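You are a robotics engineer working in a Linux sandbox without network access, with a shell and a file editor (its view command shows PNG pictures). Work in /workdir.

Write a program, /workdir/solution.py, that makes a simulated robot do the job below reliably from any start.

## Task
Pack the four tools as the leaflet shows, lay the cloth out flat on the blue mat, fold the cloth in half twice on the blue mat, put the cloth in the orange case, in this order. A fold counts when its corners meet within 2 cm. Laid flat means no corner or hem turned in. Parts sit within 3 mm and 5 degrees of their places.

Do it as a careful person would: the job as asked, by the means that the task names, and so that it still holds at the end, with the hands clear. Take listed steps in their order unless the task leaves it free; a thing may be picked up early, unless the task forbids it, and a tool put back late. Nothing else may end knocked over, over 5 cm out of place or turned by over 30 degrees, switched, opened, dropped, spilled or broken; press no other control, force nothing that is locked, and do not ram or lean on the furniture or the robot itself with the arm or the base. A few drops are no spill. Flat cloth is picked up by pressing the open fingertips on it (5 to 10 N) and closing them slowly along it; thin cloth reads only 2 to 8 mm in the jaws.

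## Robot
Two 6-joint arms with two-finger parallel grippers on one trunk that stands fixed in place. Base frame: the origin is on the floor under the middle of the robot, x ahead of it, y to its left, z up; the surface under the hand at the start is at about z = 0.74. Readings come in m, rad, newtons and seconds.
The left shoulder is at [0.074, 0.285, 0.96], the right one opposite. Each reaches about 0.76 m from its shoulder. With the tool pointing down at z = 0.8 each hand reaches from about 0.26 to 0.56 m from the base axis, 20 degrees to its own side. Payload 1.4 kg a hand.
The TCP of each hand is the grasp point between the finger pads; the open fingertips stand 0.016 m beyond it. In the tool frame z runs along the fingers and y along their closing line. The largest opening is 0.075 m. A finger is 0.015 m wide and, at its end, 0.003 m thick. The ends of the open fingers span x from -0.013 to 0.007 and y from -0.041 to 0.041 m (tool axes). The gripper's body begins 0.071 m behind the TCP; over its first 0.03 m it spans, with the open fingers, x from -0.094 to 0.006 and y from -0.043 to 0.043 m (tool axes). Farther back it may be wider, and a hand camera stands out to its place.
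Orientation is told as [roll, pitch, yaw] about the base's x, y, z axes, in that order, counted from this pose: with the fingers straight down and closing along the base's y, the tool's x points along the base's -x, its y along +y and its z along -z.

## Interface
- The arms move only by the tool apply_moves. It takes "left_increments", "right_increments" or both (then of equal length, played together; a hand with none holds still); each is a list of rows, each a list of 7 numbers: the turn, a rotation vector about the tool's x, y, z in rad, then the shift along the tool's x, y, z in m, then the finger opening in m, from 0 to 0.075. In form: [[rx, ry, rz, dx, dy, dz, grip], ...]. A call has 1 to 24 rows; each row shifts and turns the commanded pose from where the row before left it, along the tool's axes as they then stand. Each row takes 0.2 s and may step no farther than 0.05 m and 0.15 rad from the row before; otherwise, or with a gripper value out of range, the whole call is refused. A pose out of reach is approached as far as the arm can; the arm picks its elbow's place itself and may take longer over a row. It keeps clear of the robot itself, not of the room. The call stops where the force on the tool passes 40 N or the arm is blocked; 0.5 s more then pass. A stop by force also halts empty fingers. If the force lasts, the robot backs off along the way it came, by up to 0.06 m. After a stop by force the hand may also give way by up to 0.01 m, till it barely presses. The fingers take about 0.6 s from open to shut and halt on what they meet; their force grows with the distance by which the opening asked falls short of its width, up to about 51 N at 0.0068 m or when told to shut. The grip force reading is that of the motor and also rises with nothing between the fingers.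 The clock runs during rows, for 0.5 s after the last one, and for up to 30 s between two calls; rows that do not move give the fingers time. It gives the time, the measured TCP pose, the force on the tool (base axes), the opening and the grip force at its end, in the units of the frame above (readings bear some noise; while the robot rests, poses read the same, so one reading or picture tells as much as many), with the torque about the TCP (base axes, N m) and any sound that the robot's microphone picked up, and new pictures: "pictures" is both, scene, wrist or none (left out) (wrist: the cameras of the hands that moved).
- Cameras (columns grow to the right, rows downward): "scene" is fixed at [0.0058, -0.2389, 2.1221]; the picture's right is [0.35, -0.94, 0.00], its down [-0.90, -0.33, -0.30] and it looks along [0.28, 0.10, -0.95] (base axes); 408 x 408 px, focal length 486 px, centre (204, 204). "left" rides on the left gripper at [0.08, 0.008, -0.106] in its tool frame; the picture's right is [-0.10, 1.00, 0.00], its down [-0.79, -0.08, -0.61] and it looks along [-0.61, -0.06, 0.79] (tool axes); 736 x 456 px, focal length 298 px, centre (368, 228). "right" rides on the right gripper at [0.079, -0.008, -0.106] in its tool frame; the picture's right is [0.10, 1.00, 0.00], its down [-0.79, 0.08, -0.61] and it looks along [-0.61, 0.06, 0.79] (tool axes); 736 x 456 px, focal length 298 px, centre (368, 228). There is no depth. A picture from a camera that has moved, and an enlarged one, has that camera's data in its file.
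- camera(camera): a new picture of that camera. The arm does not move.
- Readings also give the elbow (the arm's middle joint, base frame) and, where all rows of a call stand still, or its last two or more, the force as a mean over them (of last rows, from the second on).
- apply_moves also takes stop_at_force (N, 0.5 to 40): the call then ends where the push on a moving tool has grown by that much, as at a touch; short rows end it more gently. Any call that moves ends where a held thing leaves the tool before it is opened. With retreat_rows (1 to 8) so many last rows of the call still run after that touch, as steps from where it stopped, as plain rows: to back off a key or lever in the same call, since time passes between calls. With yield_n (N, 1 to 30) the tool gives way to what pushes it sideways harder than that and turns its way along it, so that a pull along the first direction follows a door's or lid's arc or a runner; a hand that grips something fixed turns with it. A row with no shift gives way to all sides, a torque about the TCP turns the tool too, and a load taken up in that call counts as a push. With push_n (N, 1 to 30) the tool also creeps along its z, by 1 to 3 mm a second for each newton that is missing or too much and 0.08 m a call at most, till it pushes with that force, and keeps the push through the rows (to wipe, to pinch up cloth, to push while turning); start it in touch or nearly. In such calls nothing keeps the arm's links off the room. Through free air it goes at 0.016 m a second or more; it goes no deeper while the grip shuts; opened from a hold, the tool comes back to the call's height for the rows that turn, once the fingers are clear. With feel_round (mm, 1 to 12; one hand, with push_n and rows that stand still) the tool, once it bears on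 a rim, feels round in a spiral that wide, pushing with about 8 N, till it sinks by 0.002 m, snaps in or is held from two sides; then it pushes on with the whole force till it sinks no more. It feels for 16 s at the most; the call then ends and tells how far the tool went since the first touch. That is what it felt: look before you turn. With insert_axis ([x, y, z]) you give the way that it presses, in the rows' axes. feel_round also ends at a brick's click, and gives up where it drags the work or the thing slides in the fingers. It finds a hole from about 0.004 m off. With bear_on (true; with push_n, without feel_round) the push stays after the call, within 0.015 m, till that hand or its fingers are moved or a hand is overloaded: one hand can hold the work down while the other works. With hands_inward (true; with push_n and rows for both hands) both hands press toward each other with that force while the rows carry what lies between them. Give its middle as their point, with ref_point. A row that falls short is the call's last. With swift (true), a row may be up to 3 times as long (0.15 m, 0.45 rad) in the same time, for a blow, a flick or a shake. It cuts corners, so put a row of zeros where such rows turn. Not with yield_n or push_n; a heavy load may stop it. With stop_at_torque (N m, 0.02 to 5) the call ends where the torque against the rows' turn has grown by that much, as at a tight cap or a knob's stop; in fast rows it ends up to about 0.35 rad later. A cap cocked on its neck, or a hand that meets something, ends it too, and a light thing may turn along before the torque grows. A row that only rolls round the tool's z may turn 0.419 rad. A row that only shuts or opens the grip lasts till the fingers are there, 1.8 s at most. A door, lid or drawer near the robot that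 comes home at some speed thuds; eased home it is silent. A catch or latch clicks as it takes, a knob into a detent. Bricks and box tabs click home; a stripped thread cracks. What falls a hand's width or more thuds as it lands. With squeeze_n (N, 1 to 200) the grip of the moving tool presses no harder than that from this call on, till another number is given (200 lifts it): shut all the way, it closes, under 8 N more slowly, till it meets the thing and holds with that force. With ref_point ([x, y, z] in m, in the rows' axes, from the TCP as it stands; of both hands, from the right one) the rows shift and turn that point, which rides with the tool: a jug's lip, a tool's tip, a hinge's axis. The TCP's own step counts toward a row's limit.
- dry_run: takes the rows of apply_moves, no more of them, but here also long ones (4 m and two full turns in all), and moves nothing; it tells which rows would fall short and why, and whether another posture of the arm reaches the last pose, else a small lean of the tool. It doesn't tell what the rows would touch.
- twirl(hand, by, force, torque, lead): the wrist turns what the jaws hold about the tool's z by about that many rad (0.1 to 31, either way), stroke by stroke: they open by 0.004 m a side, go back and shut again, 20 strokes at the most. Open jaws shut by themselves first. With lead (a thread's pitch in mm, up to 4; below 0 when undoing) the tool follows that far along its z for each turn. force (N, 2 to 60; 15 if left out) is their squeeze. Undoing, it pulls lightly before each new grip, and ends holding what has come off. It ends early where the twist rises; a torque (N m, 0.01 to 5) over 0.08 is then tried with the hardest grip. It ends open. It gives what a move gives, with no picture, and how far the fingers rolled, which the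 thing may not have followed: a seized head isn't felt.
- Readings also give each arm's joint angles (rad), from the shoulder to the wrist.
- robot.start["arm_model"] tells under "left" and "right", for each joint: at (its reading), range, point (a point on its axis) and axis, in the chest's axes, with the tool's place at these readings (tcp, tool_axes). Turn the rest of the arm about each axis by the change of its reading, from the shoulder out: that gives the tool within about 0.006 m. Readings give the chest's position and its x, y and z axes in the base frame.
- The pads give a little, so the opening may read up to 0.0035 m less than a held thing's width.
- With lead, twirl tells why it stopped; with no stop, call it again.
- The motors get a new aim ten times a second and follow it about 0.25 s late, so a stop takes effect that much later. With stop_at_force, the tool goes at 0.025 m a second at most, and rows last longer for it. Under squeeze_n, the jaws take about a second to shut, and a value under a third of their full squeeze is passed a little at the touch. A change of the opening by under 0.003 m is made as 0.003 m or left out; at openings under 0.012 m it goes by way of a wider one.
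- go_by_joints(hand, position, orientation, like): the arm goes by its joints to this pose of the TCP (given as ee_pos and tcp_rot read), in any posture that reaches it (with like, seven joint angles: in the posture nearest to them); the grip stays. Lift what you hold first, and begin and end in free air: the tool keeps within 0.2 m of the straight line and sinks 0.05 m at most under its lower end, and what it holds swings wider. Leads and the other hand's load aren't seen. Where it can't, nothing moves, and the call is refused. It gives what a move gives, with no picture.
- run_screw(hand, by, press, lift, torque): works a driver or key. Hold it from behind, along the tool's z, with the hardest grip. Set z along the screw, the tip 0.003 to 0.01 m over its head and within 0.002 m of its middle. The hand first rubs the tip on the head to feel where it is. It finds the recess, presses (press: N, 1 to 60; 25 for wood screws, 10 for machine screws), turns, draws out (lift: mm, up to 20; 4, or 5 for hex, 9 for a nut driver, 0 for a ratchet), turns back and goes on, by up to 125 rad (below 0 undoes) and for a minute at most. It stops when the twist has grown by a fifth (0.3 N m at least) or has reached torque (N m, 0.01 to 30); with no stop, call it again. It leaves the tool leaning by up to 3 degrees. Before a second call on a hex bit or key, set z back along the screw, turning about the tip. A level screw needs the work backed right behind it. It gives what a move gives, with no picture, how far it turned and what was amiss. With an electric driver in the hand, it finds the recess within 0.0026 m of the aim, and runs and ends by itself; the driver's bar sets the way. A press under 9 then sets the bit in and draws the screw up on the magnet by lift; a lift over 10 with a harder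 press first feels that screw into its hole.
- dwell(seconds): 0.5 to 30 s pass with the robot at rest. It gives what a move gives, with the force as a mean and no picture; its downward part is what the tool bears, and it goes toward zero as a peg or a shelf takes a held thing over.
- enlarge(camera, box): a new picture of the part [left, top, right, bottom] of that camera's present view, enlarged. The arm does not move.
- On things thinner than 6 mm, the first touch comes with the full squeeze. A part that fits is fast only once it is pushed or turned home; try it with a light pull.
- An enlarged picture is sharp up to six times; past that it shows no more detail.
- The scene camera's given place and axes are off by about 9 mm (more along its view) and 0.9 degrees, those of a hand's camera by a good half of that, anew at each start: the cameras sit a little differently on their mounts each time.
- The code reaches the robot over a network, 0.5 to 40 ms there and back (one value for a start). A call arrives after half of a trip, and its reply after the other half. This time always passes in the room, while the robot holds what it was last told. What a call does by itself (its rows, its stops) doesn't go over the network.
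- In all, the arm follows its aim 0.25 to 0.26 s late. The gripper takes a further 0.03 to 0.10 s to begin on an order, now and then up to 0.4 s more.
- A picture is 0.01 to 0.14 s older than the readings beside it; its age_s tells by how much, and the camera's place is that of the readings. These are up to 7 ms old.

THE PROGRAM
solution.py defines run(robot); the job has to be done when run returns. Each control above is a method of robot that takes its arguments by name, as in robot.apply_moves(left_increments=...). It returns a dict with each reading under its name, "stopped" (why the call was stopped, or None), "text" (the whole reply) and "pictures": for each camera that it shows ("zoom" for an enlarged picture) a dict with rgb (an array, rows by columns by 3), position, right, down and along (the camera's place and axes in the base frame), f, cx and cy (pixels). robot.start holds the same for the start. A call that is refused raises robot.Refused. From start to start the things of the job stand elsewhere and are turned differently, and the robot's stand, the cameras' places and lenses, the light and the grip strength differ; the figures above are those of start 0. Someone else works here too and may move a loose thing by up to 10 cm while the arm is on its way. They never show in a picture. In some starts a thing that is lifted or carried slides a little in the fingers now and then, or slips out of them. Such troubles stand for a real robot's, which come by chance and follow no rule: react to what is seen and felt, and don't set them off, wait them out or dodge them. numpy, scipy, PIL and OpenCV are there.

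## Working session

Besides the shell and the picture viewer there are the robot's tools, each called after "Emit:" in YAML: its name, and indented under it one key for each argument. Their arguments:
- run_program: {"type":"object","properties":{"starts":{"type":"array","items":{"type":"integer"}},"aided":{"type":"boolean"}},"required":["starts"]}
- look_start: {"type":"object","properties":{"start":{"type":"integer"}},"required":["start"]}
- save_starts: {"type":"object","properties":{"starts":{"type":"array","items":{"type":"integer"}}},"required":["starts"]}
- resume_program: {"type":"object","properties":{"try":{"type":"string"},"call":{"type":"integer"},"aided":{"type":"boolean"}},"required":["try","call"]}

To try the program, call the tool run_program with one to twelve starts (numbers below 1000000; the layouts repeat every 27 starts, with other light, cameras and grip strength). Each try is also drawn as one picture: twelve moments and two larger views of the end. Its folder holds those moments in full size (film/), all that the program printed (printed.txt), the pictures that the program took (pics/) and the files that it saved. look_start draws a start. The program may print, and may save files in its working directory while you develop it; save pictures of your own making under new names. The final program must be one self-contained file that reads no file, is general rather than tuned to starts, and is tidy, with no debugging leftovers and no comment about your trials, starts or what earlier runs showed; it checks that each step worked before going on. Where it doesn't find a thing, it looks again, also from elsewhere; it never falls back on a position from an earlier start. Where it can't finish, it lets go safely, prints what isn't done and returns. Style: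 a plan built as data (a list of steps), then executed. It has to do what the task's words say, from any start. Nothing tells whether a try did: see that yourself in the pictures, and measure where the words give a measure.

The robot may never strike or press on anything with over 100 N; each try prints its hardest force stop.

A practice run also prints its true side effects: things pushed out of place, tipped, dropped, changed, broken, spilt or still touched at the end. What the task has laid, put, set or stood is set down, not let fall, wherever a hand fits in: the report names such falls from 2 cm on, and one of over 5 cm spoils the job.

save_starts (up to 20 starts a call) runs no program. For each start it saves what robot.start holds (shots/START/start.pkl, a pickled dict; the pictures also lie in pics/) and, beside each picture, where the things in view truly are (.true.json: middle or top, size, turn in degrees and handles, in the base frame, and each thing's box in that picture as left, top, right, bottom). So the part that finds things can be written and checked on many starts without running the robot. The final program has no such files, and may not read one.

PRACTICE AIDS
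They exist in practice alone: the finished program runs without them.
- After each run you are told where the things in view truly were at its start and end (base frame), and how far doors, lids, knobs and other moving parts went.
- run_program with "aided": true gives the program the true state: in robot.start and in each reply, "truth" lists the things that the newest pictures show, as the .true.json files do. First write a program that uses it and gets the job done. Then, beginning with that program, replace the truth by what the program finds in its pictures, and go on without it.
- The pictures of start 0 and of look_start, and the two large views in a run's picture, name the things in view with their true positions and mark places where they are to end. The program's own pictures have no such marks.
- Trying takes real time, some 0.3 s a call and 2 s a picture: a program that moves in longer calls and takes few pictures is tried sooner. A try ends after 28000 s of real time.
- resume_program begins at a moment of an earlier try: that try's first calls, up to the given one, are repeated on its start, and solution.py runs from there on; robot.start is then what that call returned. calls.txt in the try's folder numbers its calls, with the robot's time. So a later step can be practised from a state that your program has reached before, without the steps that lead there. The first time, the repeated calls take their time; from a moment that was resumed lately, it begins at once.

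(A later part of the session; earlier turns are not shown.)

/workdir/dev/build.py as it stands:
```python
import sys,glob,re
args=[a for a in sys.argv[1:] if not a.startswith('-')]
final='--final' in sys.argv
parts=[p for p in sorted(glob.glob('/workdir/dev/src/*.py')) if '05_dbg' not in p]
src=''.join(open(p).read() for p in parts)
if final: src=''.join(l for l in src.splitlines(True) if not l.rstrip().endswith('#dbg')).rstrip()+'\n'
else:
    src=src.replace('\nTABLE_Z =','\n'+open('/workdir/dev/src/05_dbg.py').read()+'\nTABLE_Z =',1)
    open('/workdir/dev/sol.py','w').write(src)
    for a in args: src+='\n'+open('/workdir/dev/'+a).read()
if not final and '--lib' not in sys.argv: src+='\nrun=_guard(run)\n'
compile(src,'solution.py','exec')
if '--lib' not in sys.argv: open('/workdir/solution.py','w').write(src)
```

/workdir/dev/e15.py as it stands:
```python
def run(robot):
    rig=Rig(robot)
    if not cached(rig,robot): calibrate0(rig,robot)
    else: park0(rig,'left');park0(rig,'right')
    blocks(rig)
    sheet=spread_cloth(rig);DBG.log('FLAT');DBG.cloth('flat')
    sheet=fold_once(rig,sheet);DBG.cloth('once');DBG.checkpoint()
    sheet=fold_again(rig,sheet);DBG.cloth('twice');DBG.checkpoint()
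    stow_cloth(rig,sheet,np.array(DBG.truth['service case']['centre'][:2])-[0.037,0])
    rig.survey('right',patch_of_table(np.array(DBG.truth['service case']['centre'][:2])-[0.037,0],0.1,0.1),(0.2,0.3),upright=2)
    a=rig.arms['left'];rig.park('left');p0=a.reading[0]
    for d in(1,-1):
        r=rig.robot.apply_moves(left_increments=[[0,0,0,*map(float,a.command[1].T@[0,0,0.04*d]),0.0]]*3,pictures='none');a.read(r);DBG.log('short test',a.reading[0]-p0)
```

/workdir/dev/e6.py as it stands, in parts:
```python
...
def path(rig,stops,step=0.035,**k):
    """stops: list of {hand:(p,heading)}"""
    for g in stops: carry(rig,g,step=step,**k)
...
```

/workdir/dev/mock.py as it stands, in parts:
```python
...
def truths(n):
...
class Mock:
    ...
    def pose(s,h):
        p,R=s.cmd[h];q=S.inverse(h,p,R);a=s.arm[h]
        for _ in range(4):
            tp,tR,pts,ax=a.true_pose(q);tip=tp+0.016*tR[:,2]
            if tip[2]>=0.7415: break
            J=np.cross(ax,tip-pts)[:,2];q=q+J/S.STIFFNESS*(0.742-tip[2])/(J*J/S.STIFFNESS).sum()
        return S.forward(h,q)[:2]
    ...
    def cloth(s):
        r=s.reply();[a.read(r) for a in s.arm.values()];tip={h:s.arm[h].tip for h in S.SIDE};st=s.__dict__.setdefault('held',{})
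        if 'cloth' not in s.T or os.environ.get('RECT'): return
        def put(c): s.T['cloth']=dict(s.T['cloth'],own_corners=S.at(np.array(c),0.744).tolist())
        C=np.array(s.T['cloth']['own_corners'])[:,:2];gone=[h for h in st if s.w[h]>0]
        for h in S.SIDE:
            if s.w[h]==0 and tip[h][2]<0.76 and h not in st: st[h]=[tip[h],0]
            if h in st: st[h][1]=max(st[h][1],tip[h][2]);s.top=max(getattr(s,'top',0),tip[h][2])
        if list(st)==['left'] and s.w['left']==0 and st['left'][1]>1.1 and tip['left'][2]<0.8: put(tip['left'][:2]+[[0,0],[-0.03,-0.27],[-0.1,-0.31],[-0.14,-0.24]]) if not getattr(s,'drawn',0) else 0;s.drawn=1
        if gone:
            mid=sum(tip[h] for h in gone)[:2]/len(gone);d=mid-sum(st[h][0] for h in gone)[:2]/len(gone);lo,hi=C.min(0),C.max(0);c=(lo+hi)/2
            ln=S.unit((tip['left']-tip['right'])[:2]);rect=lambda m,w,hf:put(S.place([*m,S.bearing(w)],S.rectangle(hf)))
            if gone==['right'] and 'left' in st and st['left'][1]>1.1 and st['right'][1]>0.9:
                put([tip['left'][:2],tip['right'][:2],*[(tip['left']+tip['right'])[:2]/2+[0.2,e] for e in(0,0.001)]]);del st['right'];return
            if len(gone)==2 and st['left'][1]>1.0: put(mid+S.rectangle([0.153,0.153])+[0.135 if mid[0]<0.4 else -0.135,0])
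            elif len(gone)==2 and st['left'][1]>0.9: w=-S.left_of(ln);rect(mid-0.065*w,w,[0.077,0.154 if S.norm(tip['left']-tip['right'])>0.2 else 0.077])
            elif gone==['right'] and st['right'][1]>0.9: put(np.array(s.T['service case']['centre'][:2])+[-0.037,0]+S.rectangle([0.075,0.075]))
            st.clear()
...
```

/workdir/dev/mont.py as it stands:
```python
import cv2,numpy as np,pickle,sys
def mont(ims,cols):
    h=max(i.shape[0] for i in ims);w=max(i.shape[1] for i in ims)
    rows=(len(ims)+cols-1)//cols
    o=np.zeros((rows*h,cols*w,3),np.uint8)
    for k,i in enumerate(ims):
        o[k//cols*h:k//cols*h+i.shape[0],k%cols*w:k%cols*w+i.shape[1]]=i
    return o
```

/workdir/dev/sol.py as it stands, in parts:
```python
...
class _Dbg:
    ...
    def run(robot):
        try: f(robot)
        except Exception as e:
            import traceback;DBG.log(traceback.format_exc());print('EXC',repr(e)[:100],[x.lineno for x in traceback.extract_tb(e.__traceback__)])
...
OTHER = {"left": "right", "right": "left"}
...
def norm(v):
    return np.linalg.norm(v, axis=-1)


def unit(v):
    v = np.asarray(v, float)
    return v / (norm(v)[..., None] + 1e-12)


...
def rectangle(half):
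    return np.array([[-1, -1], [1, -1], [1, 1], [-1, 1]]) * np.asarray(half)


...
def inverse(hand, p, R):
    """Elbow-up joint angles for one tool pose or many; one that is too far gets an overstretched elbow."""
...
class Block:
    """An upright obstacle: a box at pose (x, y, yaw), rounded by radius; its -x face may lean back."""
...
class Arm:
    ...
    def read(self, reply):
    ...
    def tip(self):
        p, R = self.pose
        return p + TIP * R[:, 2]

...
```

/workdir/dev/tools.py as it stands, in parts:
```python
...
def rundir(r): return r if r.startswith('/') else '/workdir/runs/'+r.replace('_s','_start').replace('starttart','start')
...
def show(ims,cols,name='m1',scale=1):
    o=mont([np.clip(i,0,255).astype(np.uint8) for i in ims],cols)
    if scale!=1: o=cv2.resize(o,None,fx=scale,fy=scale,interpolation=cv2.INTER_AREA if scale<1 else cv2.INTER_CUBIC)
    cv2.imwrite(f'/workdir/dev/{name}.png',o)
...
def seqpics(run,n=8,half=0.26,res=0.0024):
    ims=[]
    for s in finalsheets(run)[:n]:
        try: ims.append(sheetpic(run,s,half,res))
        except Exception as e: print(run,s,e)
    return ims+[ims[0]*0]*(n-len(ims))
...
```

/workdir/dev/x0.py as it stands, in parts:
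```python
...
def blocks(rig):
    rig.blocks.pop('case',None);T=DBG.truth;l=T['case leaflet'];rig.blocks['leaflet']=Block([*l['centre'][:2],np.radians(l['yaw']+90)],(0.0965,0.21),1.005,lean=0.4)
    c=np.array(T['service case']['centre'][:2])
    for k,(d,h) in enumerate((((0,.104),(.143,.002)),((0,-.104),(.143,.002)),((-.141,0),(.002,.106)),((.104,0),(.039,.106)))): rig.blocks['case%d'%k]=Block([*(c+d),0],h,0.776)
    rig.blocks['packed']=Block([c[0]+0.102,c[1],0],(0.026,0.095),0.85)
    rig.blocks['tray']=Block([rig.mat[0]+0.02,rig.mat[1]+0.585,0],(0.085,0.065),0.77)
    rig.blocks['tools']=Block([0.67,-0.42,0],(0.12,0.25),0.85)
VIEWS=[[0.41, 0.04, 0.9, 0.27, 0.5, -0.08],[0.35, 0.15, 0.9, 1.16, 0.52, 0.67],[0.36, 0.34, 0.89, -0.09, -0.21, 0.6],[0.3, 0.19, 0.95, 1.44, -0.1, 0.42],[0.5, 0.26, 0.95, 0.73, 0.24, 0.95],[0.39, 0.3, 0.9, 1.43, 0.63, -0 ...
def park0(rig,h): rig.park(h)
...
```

```bash
cd /workdir/dev; python - <<'E'
s=open('mock.py').read()
s=s.replace("""        p,R=s.cmd[h];q=S.inverse(h,p,R);a=s.arm[h]
""","""        p,R=s.cmd[h];a=s.arm[h]
        if len(getattr(s,'held',{}))==2 and s.w['left']==s.w['right']==0:
            d=s.cmd[S.OTHER[h]][0]-p;p=p+S.unit(d)*max(S.norm(d)-0.29,0)/2
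        q=S.inverse(h,p,R)
""")
s=s.replace("if len(gone)==2 and st['left'][1]>1.0: put(mid+S.rectangle([0.153,0.153])+[0.135 if mid[0]<0.4 else -0.135,0])","if len(gone)==2 and st['left'][1]>1.0: put(mid+S.rectangle([0.145,0.154])+[0.135 if mid[0]<0.4 else -0.135,0])\n            elif len(gone)==2 and st['left'][1]<0.8: pass")
s=s.replace("        if gone:\n","        if len(st)==2 and 0.002<s.w['left']<0.005: pass\n        if s.w['left']==s.w['right']==0.004 and tip['left'][2]<0.75: put((C.min(0)+C.max(0))/2+S.rectangle([0.154,0.154]))\n        if gone:\n")
open('mock.py','w').write(s)
E
python build.py x0.py e15.py && for n in 0 4 11 19 18 5; do python mock.py $n; grep -E "TROUB|tight|flat\?|Error" /tmp/mock/dbg.txt | cut -c1-250 | head -8; done
```

```text
MOCK: out of reach left [0.302 0.421 1.12 ]
0 sim 238 cpu 17
[7 8s 1r] flat? [0.141 0.14 ] [ 9  0 58 62] [10  1  1 75] 0.135 0.204 0.26
[50 84s 5r] flat? [0.289 0.308] [15  1  0  4] [ 2 17  3  2] 0.912 -0.034 0.0
[61 100s 6r] flat? [0.309 0.309] [18  1 -1  6] [ 2 21  4  2] 0.971 -0.034 0.0
[72 115s 8r] flat? [0.308 0.308] [17  2 -1  7] [ 3 21  5  2] 0.965 -0.034 0.0
[88 143s 10r] flat? [0.292 0.307] [14  2  4  4] [ 6 18  7  3] 0.908 -0.032 0.01
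[97 154s 11r] flat? [0.315 0.309] [ 8  7 11  6] [ 5 13  2 10] 0.98 -0.006 0.05
EXC Trouble('the cloth does not lie flat') [71, 1621, 1479]
4 sim 214 cpu 18
[7 10s 1r] flat? [0.081 0.182] [ 1 10 50 54] [ 0 -1 12 65] 0.101 0.212 -0.35
[37 67s 3r] TROUBLE the cloth has been moved ['open_crumple:1395', 'take_cloth:1161']
[44 76s 4r] flat? [0.228 0.207] [41 94 96 12] [  0  51 117  17] 0.287 -0.02 0.7
[62 106s 8r] flat? [0.311 0.314] [13 12 31 17] [ 4 20 19 37] 0.926 -0.016 -0.04
[73 119s 9r] flat? [0.332 0.314] [13 13 33 14] [ 4 21  6 40] 0.99 -0.016 -0.04
[79 123s 10r] flat? [0.331 0.315] [15 13 32 15] [ 4 23  6 39] 0.987 -0.016 -0.04
[97 154s 13r] flat? [0.313 0.315] [13 14 29 17] [ 5 20  2 31] 0.931 -0.01 -0.04
[108 166s 14r] flat? [0.331 0.313] [13 15 32 13] [ 4 20  4 38] 0.988 -0.008 -0.04
EXC Trouble('the cloth does not lie flat') [71, 1621, 1479]
11 sim 244 cpu 22
[7 11s 1r] flat? [0.109 0.146] [ 1  7 47 55] [ 0  8  0 64] 0.111 0.194 0.18
[50 91s 5r] flat? [0.288 0.28 ] [13  3  2  0] [ 6 15  5  1] 0.829 -0.026 0.03
[67 119s 8r] flat? [0.289 0.289] [12  3  2  1] [ 5 13  5  2] 0.858 -0.016 0.02
[78 131s 9r] flat? [0.302 0.291] [11  3  1  9] [ 3 12  4  8] 0.896 -0.018 0.02
[89 144s 10r] flat? [0.307 0.291] [11  4  3  1] [ 3 13  5  2] 0.92 -0.015 0.02
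[105 173s 13r] flat? [0.288 0.293] [15  4  2  1] [ 5 17  6  1] 0.864 -0.015 0.01
[109 174s 14r] flat? [0.29  0.293] [16  4  2  1] [ 5 18  6  2] 0.866 -0.015 0.01
[113 175s 14r] flat? [0.29  0.293] [16  4  2  1] [ 5 18  7  2] 0.867 -0.015 0.01
EXC Trouble('the cloth does not lie flat') [71, 1621, 1479]
19 sim 211 cpu 22
[7 8s 1r] flat? [0.144 0.161] [ 2 19 79 82] [ 0 -1 23 97] 0.13 0.275 0.64
[44 79s 5r] tight 1.1 {'left': ([0.542, 0.095, 0.786], [46.0, 9.0, -23.0], 0.53), 'right': ([0.534, -0.195, 0.774], [71.0, 20.0, -81.0], 0.17)} [ 0.05  -0.002  0.096]
[44 79s 6r] tight 1.23 {'left': ([0.549, 0.094, 0.841], [55.0, 1.0, -17.0], 0.37), 'right': ([0.538, -0.196, 0.827], [80.0, 1.0, -85.0], 0.08)} [ 0.063 -0.005  0.116]
[51 89s 7r] flat? [0.297 0.316] [ 9  8  4 13] [ 4 15  1  9] 0.935 -0.006 -0.02
[57 92s 8r] flat? [0.297 0.316] [ 9  8  4 13] [ 4 15  1  9] 0.935 -0.006 -0.02
[63 96s 8r] flat? [0.297 0.316] [ 9  8  4 13] [ 4 15  1  9] 0.935 -0.006 -0.02
[81 124s 11r] flat? [0.3   0.314] [11 11  8 15] [ 4 19  2 13] 0.914 -0.007 -0.04
[92 137s 13r] flat? [0.318 0.315] [12 11  8 16] [ 6 20  2 16] 0.975 -0.008 -0.04
EXC Trouble('the cloth does not lie flat') [71, 1621, 1479]
18 sim 285 cpu 22
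[7 10s 0r] flat? [0.242 0.126] [57  1 74 68] [67 -1 -1 89] 0.178 0.275 0.3
[50 90s 5r] flat? [0.296 0.305] [36 20  1  5] [ 2 40  1  5] 0.846 -0.018 0.02
[54 92s 6r] flat? [0.296 0.305] [36 20  1  5] [ 2 40  1  5] 0.846 -0.018 0.02
[58 93s 6r] flat? [0.296 0.305] [36 20  1  5] [ 2 40  1  5] 0.846 -0.018 0.02
[76 123s 9r] flat? [0.282 0.305] [24 19  3  4] [ 2 29  0  6] 0.827 -0.022 0.02
[87 139s 10r] flat? [0.313 0.302] [34 17  5  4] [ 2 37  1  7] 0.898 -0.013 0.0
[105 172s 13r] flat? [0.271 0.292] [12 13  6  2] [ 3 18  2  8] 0.789 -0.034 0.0
[124 204s 16r] flat? [0.282 0.305] [25 18  3  3] [ 2 30  1  5] 0.829 -0.022 0.02
EXC Trouble('the cloth does not lie flat') [71, 1621, 1479]
5 sim 231 cpu 25
[7 10s 1r] flat? [0.129 0.176] [15  2 77 74] [18 -1  1 91] 0.124 0.206 0.41
[52 89s 6r] flat? [0.297 0.305] [15  6  3 19] [ 3  5  8 22] 0.883 0.022 0.09
[71 120s 10r] flat? [0.298 0.313] [15 15  3 17] [18 18  3  2] 0.9 -0.007 0.08
[82 132s 12r] flat? [0.317 0.315] [16 16  2 17] [18 19  2  4] 0.963 0.002 0.08
[98 159s 15r] flat? [0.297 0.319] [13  4  5 30] [24  7 10  1] 0.906 0.007 0.09
[102 161s 15r] flat? [0.297 0.319] [13  4  5 30] [24  7 10  1] 0.906 0.007 0.09
[106 162s 16r] flat? [0.297 0.319] [13  4  5 30] [24  7 10  1] 0.906 0.007 0.09
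[124 190s 19r] flat? [0.298 0.314] [15 12  2 17] [18 15  4  3] 0.902 -0.008 0.08
```

```bash
cd /workdir/dev; for n in 6 10 22 24 ; do python mock.py $n; grep -E "TROUB|tight|flat\?|Error" /tmp/mock/dbg.txt | cut -c1-250 | head -8; done
```

```text
MOCK: out of reach left [0.303 0.422 1.121]
6 sim 221 cpu 13
[33 40s 1r] flat? [0.108 0.146] [ 0 18 39 48] [ 0 22 -2 56] 0.117 0.269 0.7
[78 122s 6r] flat? [0.289 0.307] [ 2  2 -2  0] [2 2 1 2] 0.936 -0.036 0.0
[89 135s 7r] flat? [0.307 0.307] [ 2  1 -2  0] [0 2 1 2] 0.997 -0.036 -0.0
MOCK: out of reach left [0.302 0.423 1.12 ]
10 sim 218 cpu 13
[33 45s 1r] flat? [0.196 0.074] [44 42 35 19] [10 54  2 42] 0.088 0.191 -0.2
[75 122s 7r] flat? [0.291 0.307] [3 1 2 1] [3 2 2 1] 0.942 -0.013 0.0
[84 134s 7r] flat? [0.309 0.307] [ 3  1 -2  0] [4 2 2 2] 0.996 -0.013 0.0
MOCK: out of reach left [0.303 0.423 1.121]
22 sim 255 cpu 19
[33 42s 1r] flat? [0.081 0.188] [48 45  1 54] [64 53  2 -1] 0.088 0.213 0.55
[69 113s 5r] tight 1.17 {'left': ([0.542, 0.09, 0.786], [53.0, 25.0, -12.0], 0.43), 'right': ([0.533, -0.195, 0.775], [80.0, 6.0, -80.0], 0.07)} [ 0.055 -0.     0.073]
[69 113s 5r] tight 1.25 {'left': ([0.548, 0.092, 0.841], [39.0, 17.0, -9.0], 0.31), 'right': ([0.538, -0.197, 0.828], [88.0, -0.0, -81.0], 0.07)} [ 0.059 -0.004  0.118]
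[76 122s 7r] flat? [0.291 0.308] [3 1 2 2] [2 3 2 3] 0.937 -0.014 0.0
[82 125s 8r] flat? [0.291 0.308] [ 3  1 -1  2] [2 3 2 2] 0.94 -0.013 0.0
[88 128s 9r] flat? [0.29  0.307] [3 1 2 1] [2 3 3 3] 0.932 -0.014 -0.0
[106 156s 11r] flat? [0.29  0.307] [2 2 2 0] [2 3 3 3] 0.936 -0.015 -0.0
[117 170s 13r] flat? [0.308 0.308] [3 2 0 1] [3 4 2 2] 0.995 -0.015 -0.0
MOCK: out of reach left [0.303 0.423 1.121]
24 sim 217 cpu 13
[33 41s 1r] flat? [0.175 0.153] [41  1 66 64] [49  1  1 82] 0.166 0.241 0.45
[76 115s 6r] flat? [0.289 0.307] [ 3  1 -1  0] [3 2 1 2] 0.936 -0.001 0.0
[87 131s 7r] flat? [0.307 0.305] [ 3 -1 -2  0] [3 2 1 2] 0.993 0.009 0.0
```

```bash
cd /workdir/dev; python - <<'E'
s=open('x0.py').read()
s=s.replace("    rig.blocks['tools']=Block([0.67,-0.42,0],(0.12,0.25),0.85)\n","""    rig.blocks.pop('tools',None)
    for n,r,t in(('screen spray',0.018,0.847),('module puller',0.03,0.805),('dusting brush',0.021,0.83),('pocket torch',0.014,0.825)):
        if n in T: rig.blocks[n]=Block([*T[n]['centre'][:2],0],(0,0),t,radius=r)
""")
open('x0.py','w').write(s)
E
python build.py x0.py e15.py && for n in 22 ; do python mock.py $n; grep -E "TROUB|tight|flat\?|Error" /tmp/mock/dbg.txt | cut -c1-250 | head -8; done; python - <<'E'
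import sys;sys.path.insert(0,'/workdir/dev')
from mock import truths
for n in (0,1,4,5,7,8,11,12,14,18,19,25): print(n,sorted(k for k in truths(n) if k in('screen spray','module puller','dusting brush','pocket torch')).__len__(),end='; ')
E
```

```text
MOCK: out of reach left [0.303 0.423 1.122]
22 sim 217 cpu 13
[33 42s 1r] flat? [0.081 0.188] [48 45  1 54] [64 53  2 -1] 0.088 0.213 0.55
[75 120s 6r] flat? [0.289 0.306] [3 1 1 0] [3 4 2 2] 0.934 -0.001 0.0
[84 133s 7r] flat? [0.308 0.307] [ 3  1 -1  1] [3 2 2 2] 0.998 0.009 0.0
0 4; 1 4; 4 4; 5 4; 7 4; 8 4; 11 4; 12 4; 14 4; 18 4; 19 4; 25 4; 
```

Emit:
run_program:
  starts: [0,1,4,5,7,8,11,12,14,18,19,25]
  aided: true

```text
start 0: the program ran to its end; ended at 370 s after 230 calls; force stops 0; side effects: none; picture: runs/025_start0/film.png
truly, at the start (base frame, m): screen spray middle [0.665, -0.349, 0.793], turned -167.0 degrees; module puller middle [0.572, -0.466, 0.772], turned -30.0 degrees; dusting brush middle [0.666, -0.402, 0.785], turned -168.0 degrees; pocket torch middle [0.651, -0.279, 0.782], turned -7.0 degrees; cloth middle [0.4, 0.343, 0.761], its own corners [[0.296, 0.388, 0.741], [0.339, 0.332, 0.741], [0.467, 0.281, 0.741], [0.442, 0.427, 0.741]], 21% lying open; blue mat top [0.41, 0.01, 0.742], turned -90.0 degrees; orange case top [0.338, -0.325, 0.744], turned -90.0 degrees; service case middle [0.375, -0.325, 0.758], turned -90.0 degrees; brush holder middle [0.57, -0.295, 0.749], turned -90.0 degrees
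truly, at the end (base frame, m): screen spray middle [0.665, -0.349, 0.793], turned -167.0 degrees; module puller middle [0.572, -0.466, 0.772], turned -30.0 degrees; dusting brush middle [0.666, -0.402, 0.785], turned -168.0 degrees; pocket torch middle [0.651, -0.279, 0.782], turned -7.0 degrees; cloth middle [0.337, -0.322, 0.755], its own corners [[0.24, -0.28, 0.745], [0.326, -0.25, 0.745], [0.312, -0.242, 0.745], [0.3, -0.252, 0.746]], 24% lying open; blue mat top [0.41, 0.01, 0.742], turned -90.0 degrees; orange case top [0.338, -0.325, 0.744], turned -90.0 degrees; service case middle [0.375, -0.325, 0.758], turned -90.0 degrees; scrap tray middle [0.43, 0.595, 0.755], turned -90.0 degrees; brush holder middle [0.57, -0.295, 0.749], turned -90.0 degrees

start 1: the program ran to its end; ended at 264 s after 138 calls; force stops 0; side effects: none; picture: runs/025_start1/film.png
truly, at the start (base frame, m): screen spray middle [0.656, -0.237, 0.793], turned 81.0 degrees; module puller middle [0.583, -0.346, 0.772], turned -49.0 degrees; dusting brush middle [0.631, -0.41, 0.785], turned -160.0 degrees; pocket torch middle [0.659, -0.366, 0.782], turned -173.0 degrees; cloth middle [0.431, 0.388, 0.759], its own corners [[0.314, 0.406, 0.746], [0.386, 0.361, 0.741], [0.518, 0.342, 0.742], [0.492, 0.508, 0.741]], 24% lying open; blue mat top [0.41, 0.06, 0.742], turned -90.0 degrees; orange case top [0.338, -0.275, 0.744], turned -90.0 degrees; service case middle [0.375, -0.275, 0.758], turned -90.0 degrees; brush holder middle [0.57, -0.245, 0.749], turned -90.0 degrees
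truly, at the end (base frame, m): dusting brush middle [0.631, -0.41, 0.785], turned -160.0 degrees; pocket torch middle [0.659, -0.366, 0.782], turned -173.0 degrees; cloth middle [0.434, 0.017, 0.75], its own corners [[0.378, -0.088, 0.751], [0.518, -0.072, 0.743], [0.535, 0.193, 0.752], [0.271, 0.097, 0.745]], 62% lying open; blue mat top [0.41, 0.06, 0.742], turned -90.0 degrees; orange case top [0.338, -0.275, 0.744], turned -90.0 degrees; case leaflet middle [0.731, 0.053, 0.873], turned -90.0 degrees; service case middle [0.375, -0.275, 0.758], turned -90.0 degrees
EXC Trouble('the arms were stopped on their way') [71, 1623, 1475, 1279, 856, 851]

start 4: the program ran to its end; ended at 360 s after 198 calls; force stops 0; side effects: none; picture: runs/025_start4/film.png
truly, at the start (base frame, m): screen spray middle [0.429, -0.578, 0.793], turned 92.0 degrees; module puller middle [0.602, -0.431, 0.772], turned 47.0 degrees; dusting brush middle [0.636, -0.226, 0.785], turned 140.0 degrees; pocket torch middle [0.656, -0.344, 0.782], turned -3.0 degrees; cloth middle [0.375, 0.283, 0.759], its own corners [[0.328, 0.377, 0.741], [0.322, 0.293, 0.743], [0.36, 0.163, 0.743], [0.421, 0.363, 0.741]], 21% lying open; blue mat top [0.41, -0.04, 0.742], turned -90.0 degrees; orange case top [0.338, -0.375, 0.744], turned -90.0 degrees; service case middle [0.375, -0.375, 0.758], turned -90.0 degrees
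truly, at the end (base frame, m): screen spray middle [0.429, -0.578, 0.793], turned 92.0 degrees; module puller middle [0.602, -0.431, 0.772], turned 47.0 degrees; dusting brush middle [0.636, -0.226, 0.785], turned 140.0 degrees; pocket torch middle [0.656, -0.344, 0.782], turned -3.0 degrees; cloth middle [0.421, 0.007, 0.744], its own corners [[0.272, -0.143, 0.743], [0.573, -0.142, 0.759], [0.578, 0.167, 0.742], [0.266, 0.154, 0.752]], 95% lying open; blue mat top [0.41, -0.04, 0.742], turned -90.0 degrees; orange case top [0.338, -0.375, 0.744], turned -90.0 degrees; service case middle [0.375, -0.375, 0.758], turned -90.0 degrees; brush holder middle [0.57, -0.345, 0.749], turned -90.0 degrees
EXC Trouble('the cloth does not lie flat') [71, 1623, 1479]

start 5: the program ran to its end; ended at 329 s after 194 calls; force stops 0; side effects: none; picture: runs/025_start5/film.png
truly, at the start (base frame, m): screen spray middle [0.62, -0.267, 0.793], turned 22.0 degrees; module puller middle [0.521, -0.381, 0.772], turned 48.0 degrees; dusting brush middle [0.577, -0.115, 0.785], turned -111.0 degrees; pocket torch middle [0.522, -0.126, 0.782], turned -96.0 degrees; cloth middle [0.312, 0.448, 0.758], its own corners [[0.194, 0.48, 0.745], [0.262, 0.43, 0.74], [0.358, 0.338, 0.741], [0.316, 0.527, 0.741]], 23% lying open; blue mat top [0.36, 0.11, 0.742], turned -90.0 degrees; orange case top [0.288, -0.225, 0.744], turned -90.0 degrees; service case middle [0.325, -0.225, 0.758], turned -90.0 degrees; brush holder middle [0.52, -0.195, 0.749], turned -90.0 degrees; case leaflet middle [0.714, 0.059, 0.873], turned -90.0 degrees
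truly, at the end (base frame, m): screen spray middle [0.62, -0.267, 0.793], turned 22.0 degrees; module puller middle [0.521, -0.381, 0.772], turned 48.0 degrees; dusting brush middle [0.577, -0.115, 0.785], turned -111.0 degrees; pocket torch middle [0.522, -0.126, 0.782], turned -96.0 degrees; cloth middle [0.41, 0.072, 0.745], its own corners [[0.25, -0.079, 0.743], [0.561, -0.076, 0.752], [0.552, 0.22, 0.743], [0.267, 0.237, 0.745]], 92% lying open; blue mat top [0.36, 0.11, 0.742], turned -90.0 degrees; orange case top [0.288, -0.225, 0.744], turned -90.0 degrees; service case middle [0.325, -0.225, 0.758], turned -90.0 degrees; brush holder middle [0.52, -0.195, 0.749], turned -90.0 degrees; case leaflet middle [0.714, 0.059, 0.873], turned -90.0 degrees
EXC Trouble('the cloth does not lie flat') [71, 1623, 1479]

start 7: the program ran to its end; ended at 316 s after 198 calls; force stops 0; side effects: none; picture: runs/025_start7/film.png
truly, at the start (base frame, m): screen spray middle [0.716, -0.198, 0.793], turned 81.0 degrees; module puller middle [0.56, -0.437, 0.772], turned 79.0 degrees; dusting brush middle [0.512, -0.341, 0.785], turned -44.0 degrees; pocket torch middle [0.534, -0.176, 0.782], turned -89.0 degrees; cloth middle [0.387, 0.404, 0.763], its own corners [[0.276, 0.447, 0.747], [0.326, 0.384, 0.74], [0.433, 0.296, 0.741], [0.418, 0.493, 0.74]], 22% lying open; blue mat top [0.36, 0.06, 0.742], turned -90.0 degrees; orange case top [0.288, -0.275, 0.744], turned -90.0 degrees; service case middle [0.325, -0.275, 0.758], turned -90.0 degrees; brush holder middle [0.52, -0.245, 0.749], turned -90.0 degrees; case leaflet middle [0.688, 0.121, 0.873], turned -83.0 degrees
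truly, at the end (base frame, m): screen spray middle [0.716, -0.198, 0.793], turned 81.0 degrees; module puller middle [0.56, -0.437, 0.772], turned 79.0 degrees; dusting brush middle [0.512, -0.341, 0.785], turned -44.0 degrees; pocket torch middle [0.534, -0.176, 0.782], turned -89.0 degrees; cloth middle [0.391, 0.056, 0.746], its own corners [[0.552, -0.083, 0.743], [0.248, -0.089, 0.743], [0.252, 0.201, 0.743], [0.496, 0.178, 0.743]], 86% lying open; blue mat top [0.36, 0.06, 0.742], turned -90.0 degrees; orange case top [0.288, -0.275, 0.744], turned -90.0 degrees; case leaflet middle [0.688, 0.121, 0.873], turned -83.0 degrees; service case middle [0.325, -0.275, 0.758], turned -90.0 degrees; brush holder middle [0.52, -0.245, 0.749], turned -90.0 degrees
EXC Trouble('the cloth does not lie flat') [71, 1623, 1479]

start 8: the program ran to its end; ended at 339 s after 200 calls; force stops 0; side effects: none; picture: runs/025_start8/film.png
truly, at the start (base frame, m): screen spray middle [0.554, -0.504, 0.793], turned -178.0 degrees; module puller middle [0.617, -0.406, 0.772], turned 82.0 degrees; dusting brush middle [0.582, -0.352, 0.785], turned -153.0 degrees; pocket torch middle [0.563, -0.265, 0.782], turned -52.0 degrees; cloth middle [0.342, 0.314, 0.762], its own corners [[0.241, 0.368, 0.752], [0.279, 0.296, 0.741], [0.409, 0.237, 0.746], [0.42, 0.411, 0.742]], 23% lying open; blue mat top [0.36, -0.04, 0.742], turned -90.0 degrees; orange case top [0.288, -0.375, 0.744], turned -90.0 degrees; service case middle [0.325, -0.375, 0.758], turned -90.0 degrees; brush holder middle [0.52, -0.345, 0.749], turned -90.0 degrees
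truly, at the end (base frame, m): screen spray middle [0.554, -0.504, 0.793], turned -178.0 degrees; module puller middle [0.617, -0.406, 0.772], turned 82.0 degrees; dusting brush middle [0.582, -0.352, 0.785], turned -153.0 degrees; pocket torch middle [0.563, -0.265, 0.782], turned -52.0 degrees; cloth middle [0.411, -0.007, 0.744], its own corners [[0.25, 0.15, 0.743], [0.563, 0.145, 0.741], [0.569, -0.166, 0.742], [0.253, -0.16, 0.744]], 95% lying open; blue mat top [0.36, -0.04, 0.742], turned -90.0 degrees; orange case top [0.288, -0.375, 0.744], turned -90.0 degrees; case leaflet middle [0.715, -0.091, 0.873], turned -92.0 degrees; brush holder middle [0.52, -0.345, 0.749], turned -90.0 degrees; service case middle [0.325, -0.375, 0.758], turned -90.0 degrees
EXC Trouble('the cloth does not lie flat') [71, 1623, 1479]

start 11: the program ran to its end; ended at 331 s after 183 calls; force stops 0; side effects: none; picture: runs/025_start11/film.png
truly, at the start (base frame, m): screen spray middle [0.571, -0.297, 0.793], turned -78.0 degrees; module puller middle [0.688, -0.241, 0.772], turned -71.0 degrees; dusting brush middle [0.489, -0.422, 0.785], turned 62.0 degrees; pocket torch middle [0.608, -0.353, 0.782], turned -149.0 degrees; cloth middle [0.45, 0.437, 0.76], its own corners [[0.341, 0.499, 0.745], [0.382, 0.421, 0.741], [0.483, 0.364, 0.741], [0.459, 0.512, 0.741]], 25% lying open; blue mat top [0.41, 0.11, 0.742], turned -90.0 degrees; orange case top [0.338, -0.225, 0.744], turned -90.0 degrees; service case middle [0.375, -0.225, 0.758], turned -90.0 degrees; brush holder middle [0.57, -0.195, 0.749], turned -90.0 degrees
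truly, at the end (base frame, m): screen spray middle [0.571, -0.297, 0.793], turned -78.0 degrees; module puller middle [0.688, -0.241, 0.772], turned -71.0 degrees; dusting brush middle [0.489, -0.422, 0.785], turned 62.0 degrees; pocket torch middle [0.608, -0.353, 0.782], turned -149.0 degrees; cloth middle [0.38, 0.067, 0.744], its own corners [[0.511, -0.109, 0.742], [0.298, -0.068, 0.743], [0.233, 0.227, 0.743], [0.543, 0.198, 0.751]], 88% lying open; blue mat top [0.41, 0.11, 0.742], turned -90.0 degrees; orange case top [0.338, -0.225, 0.744], turned -90.0 degrees; service case middle [0.375, -0.225, 0.758], turned -90.0 degrees; brush holder middle [0.57, -0.195, 0.749], turned -90.0 degrees; case leaflet middle [0.729, 0.025, 0.873], turned -90.0 degrees
EXC Trouble('the cloth does not lie flat') [71, 1623, 1479]

start 12: the program ran to its end; ended at 389 s after 226 calls; force stops 1, the hardest at 40 N; side effects: none; picture: runs/025_start12/film.png
truly, at the start (base frame, m): screen spray middle [0.61, -0.463, 0.793], turned -37.0 degrees; module puller middle [0.695, -0.345, 0.772], turned 145.0 degrees; dusting brush middle [0.587, -0.3, 0.785], turned -177.0 degrees; pocket torch middle [0.545, -0.362, 0.782], turned 134.0 degrees; cloth middle [0.421, 0.413, 0.76], its own corners [[0.311, 0.414, 0.741], [0.374, 0.382, 0.741], [0.491, 0.346, 0.742], [0.475, 0.528, 0.743]], 23% lying open; blue mat top [0.36, 0.06, 0.742], turned -90.0 degrees; orange case top [0.288, -0.275, 0.744], turned -90.0 degrees; service case middle [0.325, -0.275, 0.758], turned -90.0 degrees; brush holder middle [0.52, -0.245, 0.749], turned -90.0 degrees; case leaflet middle [0.702, 0.046, 0.873], turned -83.0 degrees
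truly, at the end (base frame, m): screen spray middle [0.61, -0.463, 0.793], turned -37.0 degrees; module puller middle [0.695, -0.345, 0.772], turned 145.0 degrees; dusting brush middle [0.587, -0.3, 0.785], turned -177.0 degrees; pocket torch middle [0.545, -0.362, 0.782], turned 134.0 degrees; cloth middle [0.42, 0.06, 0.748], its own corners [[0.338, 0.189, 0.751], [0.271, -0.053, 0.756], [0.485, -0.122, 0.75], [0.461, 0.187, 0.745]], 64% lying open; blue mat top [0.36, 0.06, 0.742], turned -90.0 degrees; orange case top [0.288, -0.275, 0.744], turned -90.0 degrees; service case middle [0.325, -0.275, 0.758], turned -90.0 degrees; brush holder middle [0.52, -0.245, 0.749], turned -90.0 degrees; case leaflet middle [0.702, 0.046, 0.873], turned -83.0 degrees
EXC Trouble('the cloth does not lie flat') [71, 1623, 1479]

start 14: the program ran to its end; ended at 343 s after 205 calls; force stops 0; side effects: none; picture: runs/025_start14/film.png
truly, at the start (base frame, m): screen spray middle [0.587, -0.232, 0.793], turned 82.0 degrees; module puller middle [0.61, -0.447, 0.772], turned 7.0 degrees; dusting brush middle [0.395, -0.527, 0.785], turned 177.0 degrees; pocket torch middle [0.523, -0.391, 0.782], turned 93.0 degrees; cloth middle [0.394, 0.335, 0.762], its own corners [[0.285, 0.354, 0.751], [0.349, 0.307, 0.741], [0.45, 0.243, 0.742], [0.394, 0.404, 0.741]], 20% lying open; blue mat top [0.36, 0.01, 0.742], turned -90.0 degrees; orange case top [0.288, -0.325, 0.744], turned -90.0 degrees; service case middle [0.325, -0.325, 0.758], turned -90.0 degrees; brush holder middle [0.52, -0.295, 0.749], turned -90.0 degrees
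truly, at the end (base frame, m): screen spray middle [0.587, -0.232, 0.793], turned 82.0 degrees; module puller middle [0.61, -0.447, 0.772], turned 7.0 degrees; dusting brush middle [0.395, -0.527, 0.785], turned 177.0 degrees; pocket torch middle [0.523, -0.391, 0.782], turned 93.0 degrees; cloth middle [0.389, 0.014, 0.744], its own corners [[0.236, 0.174, 0.743], [0.245, -0.118, 0.758], [0.54, -0.148, 0.747], [0.546, 0.169, 0.743]], 97% lying open; blue mat top [0.36, 0.01, 0.742], turned -90.0 degrees; orange case top [0.288, -0.325, 0.744], turned -90.0 degrees; brush holder middle [0.52, -0.295, 0.749], turned -90.0 degrees; service case middle [0.325, -0.325, 0.758], turned -90.0 degrees; case leaflet middle [0.722, -0.03, 0.873], turned -90.0 degrees
EXC Trouble('the cloth does not lie flat') [71, 1623, 1479]

start 18: the program ran to its end; ended at 328 s after 185 calls; force stops 0; side effects: none; picture: runs/025_start18/film.png
truly, at the start (base frame, m): screen spray middle [0.688, -0.243, 0.793], turned 141.0 degrees; module puller middle [0.719, -0.446, 0.772], turned 101.0 degrees; dusting brush middle [0.484, -0.441, 0.785], turned -129.0 degrees; pocket torch middle [0.754, -0.255, 0.782], turned 16.0 degrees; cloth middle [0.519, 0.438, 0.756], its own corners [[0.39, 0.469, 0.741], [0.453, 0.433, 0.741], [0.59, 0.386, 0.741], [0.639, 0.541, 0.741]], 34% lying open; blue mat top [0.46, 0.06, 0.742], turned -90.0 degrees; orange case top [0.388, -0.275, 0.744], turned -90.0 degrees; service case middle [0.425, -0.275, 0.758], turned -90.0 degrees; brush holder middle [0.62, -0.245, 0.749], turned -90.0 degrees
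truly, at the end (base frame, m): screen spray middle [0.688, -0.243, 0.793], turned 141.0 degrees; module puller middle [0.719, -0.446, 0.772], turned 101.0 degrees; dusting brush middle [0.484, -0.441, 0.785], turned -129.0 degrees; pocket torch middle [0.754, -0.255, 0.782], turned 16.0 degrees; cloth middle [0.399, 0.032, 0.744], its own corners [[0.576, -0.1, 0.743], [0.527, 0.194, 0.754], [0.228, 0.174, 0.745], [0.26, -0.141, 0.743]], 94% lying open; blue mat top [0.46, 0.06, 0.742], turned -90.0 degrees; orange case top [0.388, -0.275, 0.744], turned -90.0 degrees; service case middle [0.425, -0.275, 0.758], turned -90.0 degrees; brush holder middle [0.62, -0.245, 0.749], turned -90.0 degrees
EXC Trouble('the cloth does not lie flat') [71, 1623, 1479]

start 19: the program ran to its end; ended at 282 s after 180 calls; force stops 0; side effects: none; picture: runs/025_start19/film.png
truly, at the start (base frame, m): screen spray middle [0.516, -0.313, 0.793], turned 119.0 degrees; module puller middle [0.67, -0.451, 0.772], turned 154.0 degrees; dusting brush middle [0.628, -0.616, 0.785], turned -130.0 degrees; pocket torch middle [0.621, -0.359, 0.782], turned -44.0 degrees; cloth middle [0.374, 0.294, 0.762], its own corners [[0.271, 0.285, 0.75], [0.329, 0.274, 0.741], [0.466, 0.254, 0.741], [0.373, 0.389, 0.741]], 21% lying open; blue mat top [0.36, -0.09, 0.742], turned -90.0 degrees; orange case top [0.288, -0.425, 0.744], turned -90.0 degrees; service case middle [0.325, -0.425, 0.758], turned -90.0 degrees; brush holder middle [0.52, -0.395, 0.749], turned -90.0 degrees
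truly, at the end (base frame, m): screen spray middle [0.516, -0.313, 0.793], turned 119.0 degrees; module puller middle [0.67, -0.451, 0.772], turned 154.0 degrees; dusting brush middle [0.628, -0.616, 0.785], turned -130.0 degrees; pocket torch middle [0.621, -0.359, 0.782], turned -44.0 degrees; cloth middle [0.431, -0.052, 0.744], its own corners [[0.272, -0.211, 0.743], [0.577, -0.179, 0.744], [0.601, 0.094, 0.741], [0.284, 0.106, 0.743]], 90% lying open; blue mat top [0.36, -0.09, 0.742], turned -90.0 degrees; orange case top [0.288, -0.425, 0.744], turned -90.0 degrees; service case middle [0.325, -0.425, 0.758], turned -90.0 degrees; brush holder middle [0.52, -0.395, 0.749], turned -90.0 degrees; case leaflet middle [0.707, -0.083, 0.873], turned -90.0 degrees
EXC Trouble('the cloth does not lie flat') [71, 1623, 1479]

start 25: the program ran to its end; ended at 367 s after 222 calls; force stops 2, the hardest at 44 N; side effects: none; picture: runs/025_start25/film.png
truly, at the start (base frame, m): screen spray middle [0.729, -0.4, 0.793], turned 149.0 degrees; module puller middle [0.536, -0.54, 0.772], turned 120.0 degrees; dusting brush middle [0.585, -0.384, 0.785], turned -17.0 degrees; pocket torch middle [0.596, -0.29, 0.782], turned 98.0 degrees; cloth middle [0.357, 0.32, 0.757], its own corners [[0.227, 0.315, 0.745], [0.3, 0.292, 0.74], [0.446, 0.263, 0.743], [0.423, 0.455, 0.741]], 33% lying open; blue mat top [0.36, -0.04, 0.742], turned -90.0 degrees; orange case top [0.288, -0.375, 0.744], turned -90.0 degrees; service case middle [0.325, -0.375, 0.758], turned -90.0 degrees; brush holder middle [0.52, -0.345, 0.749], turned -90.0 degrees; case leaflet middle [0.689, -0.037, 0.873], turned -91.0 degrees
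truly, at the end (base frame, m): screen spray middle [0.729, -0.4, 0.793], turned 149.0 degrees; module puller middle [0.536, -0.54, 0.772], turned 120.0 degrees; dusting brush middle [0.585, -0.384, 0.785], turned -17.0 degrees; pocket torch middle [0.596, -0.29, 0.782], turned 98.0 degrees; cloth middle [0.393, 0.002, 0.748], its own corners [[0.234, 0.022, 0.745], [0.229, 0.019, 0.743], [0.493, -0.134, 0.743], [0.46, -0.128, 0.749]], 44% lying open; blue mat top [0.36, -0.04, 0.742], turned -90.0 degrees; case leaflet middle [0.689, -0.037, 0.873], turned -91.0 degrees; service case middle [0.325, -0.375, 0.758], turned -90.0 degrees; brush holder middle [0.52, -0.345, 0.749], turned -90.0 degrees
EXC Trouble('the lower layer could not be pinched') [71, 1625, 1531]
```

```bash
cd /workdir/dev; cat >> tools.py <<'E'
def brief(run):
    o=[]
    for l in open(rundir(run)+'/dbg.txt'):
        if not l.startswith('['): continue
        n=l[1:].split()[0];l=l.split('] ',1)[-1].strip()
        if l.startswith('PINCH'): o.append('P'+''.join(m[0]+('+' if float(m[1])>0.0006 else '-') for m in re.findall(r"'(l|r)\w+': \(([\d.]+)",l)))
        elif l.startswith('edge ['): o.append('E'+('+' if l.endswith(' 1.0') else '-'))
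        elif l.startswith('apex'): o.append('apex'+l.split()[1][1:])
        elif l.startswith('cloth rel'): o.append('r'+l.split()[-2][1:])
        elif l.startswith('cloth stro'): o.append('s'+l.split()[-2][1:])
        elif l.startswith('TROUB'): o.append(l[8:].split('[')[0].replace('the ',''))
        elif l.startswith('checkp'): o.append(f'|{n}|')
        elif l.startswith('FLAT'): o.append('FLAT')
        elif l.startswith('!!'): o.append('!'+('slip' if 'left the tool' in l else 'arm' if 'other arm' in l else 'far' if 'out of reach' in l else l[3:60]))
    print(run[-7:],' '.join(o))
def runs(k): return sorted((os.path.basename(x) for x in glob.glob(f'/workdir/runs/{k:03d}_*')),key=lambda x:int(x.split('start')[1]))
E
python -c "
from tools import *
R=runs(25)
for r in R: brief(r)
show(sum([seqpics(r,11,0.24,0.003) for r in R[:6]],[]),11)
show(sum([seqpics(r,11,0.24,0.003) for r in R[6:]],[]),11,'m2')
"
```

```text
_start0 Pl+ Pr+ r.35 apex.178 !arm Pr- cloth could not be pinched  !slip |48| E+ Pr+l+ r.74 |67| E- Pl+r+ r.95 |84| s.97 |96| !far !far !far !far !far s.95 |113| E+ Pr-l+ Pr+ r.93 |136| FLAT !slip Pl+r- !slip Pr+ r.51 |165| !slip Pr-l+ cloth could not be pinched  s.49 Pr+l+ |197| r.26 |207| Pr+ !far
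_start1 Pl- Pl+ Pr+ r.45 apex.307 Pr+ r.44 |54| E- Pl+r+ r.39 |72| E+ Pr+l+ r.41 |88| E- Pl+r+ r.45 |105| E+ Pr+l+ r.68 |122| E- !arm !arm !arm arms were stopped on their way  !arm !arm !arm
_start4 Pl+ !slip Pr+ r.62 apex.213 Pr- Pr- Pr+ r.39 |61| E- Pl+r+ r.5 |77| E+ !arm Pr+l+ r.7 |95| E- no clear way for left and right arm  |103| E- Pl+r+ r.79 |119| !far s.82 !far |133| E+ Pr-l+ Pr+ r.89 |156| s.96 |170| s.96 |182| E- Pl+r+ r.95 |198|
_start5 !slip Pl+ !slip Pr+ r.36 apex.327 Pr- Pr+ r.3 |59| E- Pl+r+ r.44 |78| E+ Pr+l+ r.82 |95| s.88 |107| |111| E- Pl+r+ r.94 |129| s.96 |144| s.93 |161| E+ Pr+l- Pl+ r.89 |182| s.92 |194|
_start7 Pl+ Pr- Pr+ r.5 apex.331 Pr+ r.82 |57| E- Pl+r+ r.88 |73| !far !far s.92 |87| |93| E+ Pr-l- Pr-l- Pr-l+ cloth could not be pinched  !slip |121| E+ cloth has been moved  |132| E+ Pr+l+ r.76 |150| E- Pl+r+ r.82 |168| !far s.87 |183| !far !far !far s.86 |198|
_start8 !slip Pl+ Pr+ r.37 apex.25 Pr+ r.58 |49| E- Pl+r+ r.82 |65| !far !far !far s.85 |79| !far !far !far s.85 |94| E+ Pr-l- Pr-l- Pr-l+ cloth could not be pinched  !slip |120| !far !far !far s.87 |134| |140| E+ Pr-l- !slip Pr-l- Pr+l+ r.83 |169| s.86 |182| E- Pl+r+ r.95 |200|
start11 Pl+ Pr+ r.53 apex.271 Pr+ r.72 |51| E+ Pr+l+ r.79 |69| E- Pl+r+ r.74 |85| E- Pl-r+ !slip Pl- !slip Pl- cloth could not be pinched  |112| E- !arm !arm !arm arms were stopped on their way  |130| E+ Pr+l+ r.84 |147| |151| |155| E- Pl+r+ r.88 |171| !far !far s.88 |183|
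start12 Pl+ Pr+ r.34 apex.232 Pr- Pr+ r.39 |54| E- Pl+r+ r.41 |72| E+ Pr+l+ r.82 |90| E+ Pr+l- !arm Pl+ r.69 |111| E+ Pr+l+ !far r.65 |128| E- Pl+r+ r.81 |144| !far !far !far s.82 |159| !far !far !far s.81 |174| E+ Pr+l- Pl- Pl- cloth could not be pinched  |199| E+ Pr+l- Pl- Pl+ !far r.64 |226|
start14 Pl+ Pr- Pr+ r.39 apex.327 Pr+ r.4 |58| E- Pl+r- Pr+ r.74 |81| E+ Pr+l+ r.91 |100| s.95 |111| s.92 |122| E- Pl+r+ r.96 |140| s.96 |152| !far !far !far s.96 |166| E+ Pr-l- Pr-l- Pr-l- cloth could not be pinched  |190| !far !far !far s.97 |205|
start18 Pl+ Pr+ r.49 apex.241 Pr- Pr+ r.41 |57| E- Pl+r+ r.43 |73| E- Pl+r+ r.42 |89| E+ !far !far !far !far !far Pr+l+ !far r.91 |111| |117| |123| E- Pl+r+ r.95 |141| s.96 |154| s.93 |167| E+ Pr+l+ r.94 |185|
start19 Pl+ Pr+ r.41 apex.204 Pr+ r.55 |49| E- Pl+r+ r.89 |65| !far !far !far s.91 |77| !far !far !far s.91 |90| E+ Pr-l- Pr-l- !slip Pr+l- cloth could not be pinched  |118| !far s.9 |133| |139| E+ Pr+l+ r.87 |157| s.91 |170| s.9 |180|
start25 Pl- Pl+ Pr- Pr+ r.62 apex.278 Pr- Pr+ r.4 |66| E- !slip Pl-r+ Pl+ r.47 |88| E+ Pr-l- !slip Pr-l- Pr+l+ r.46 |117| E- Pl+r+ r.53 |134| E+ Pr+l+ r.91 |150| s.96 |161| FLAT Pl+r+ r.51 |177| Pr-l+ cloth could not be pinched  s.46 cloth has been moved  s.44 cloth has been moved  !STOP stopped in row 5 (right hand): the force on the tool !STOP stopped in row 3 (right hand): the force on the tool s.44 cloth has been moved 
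```

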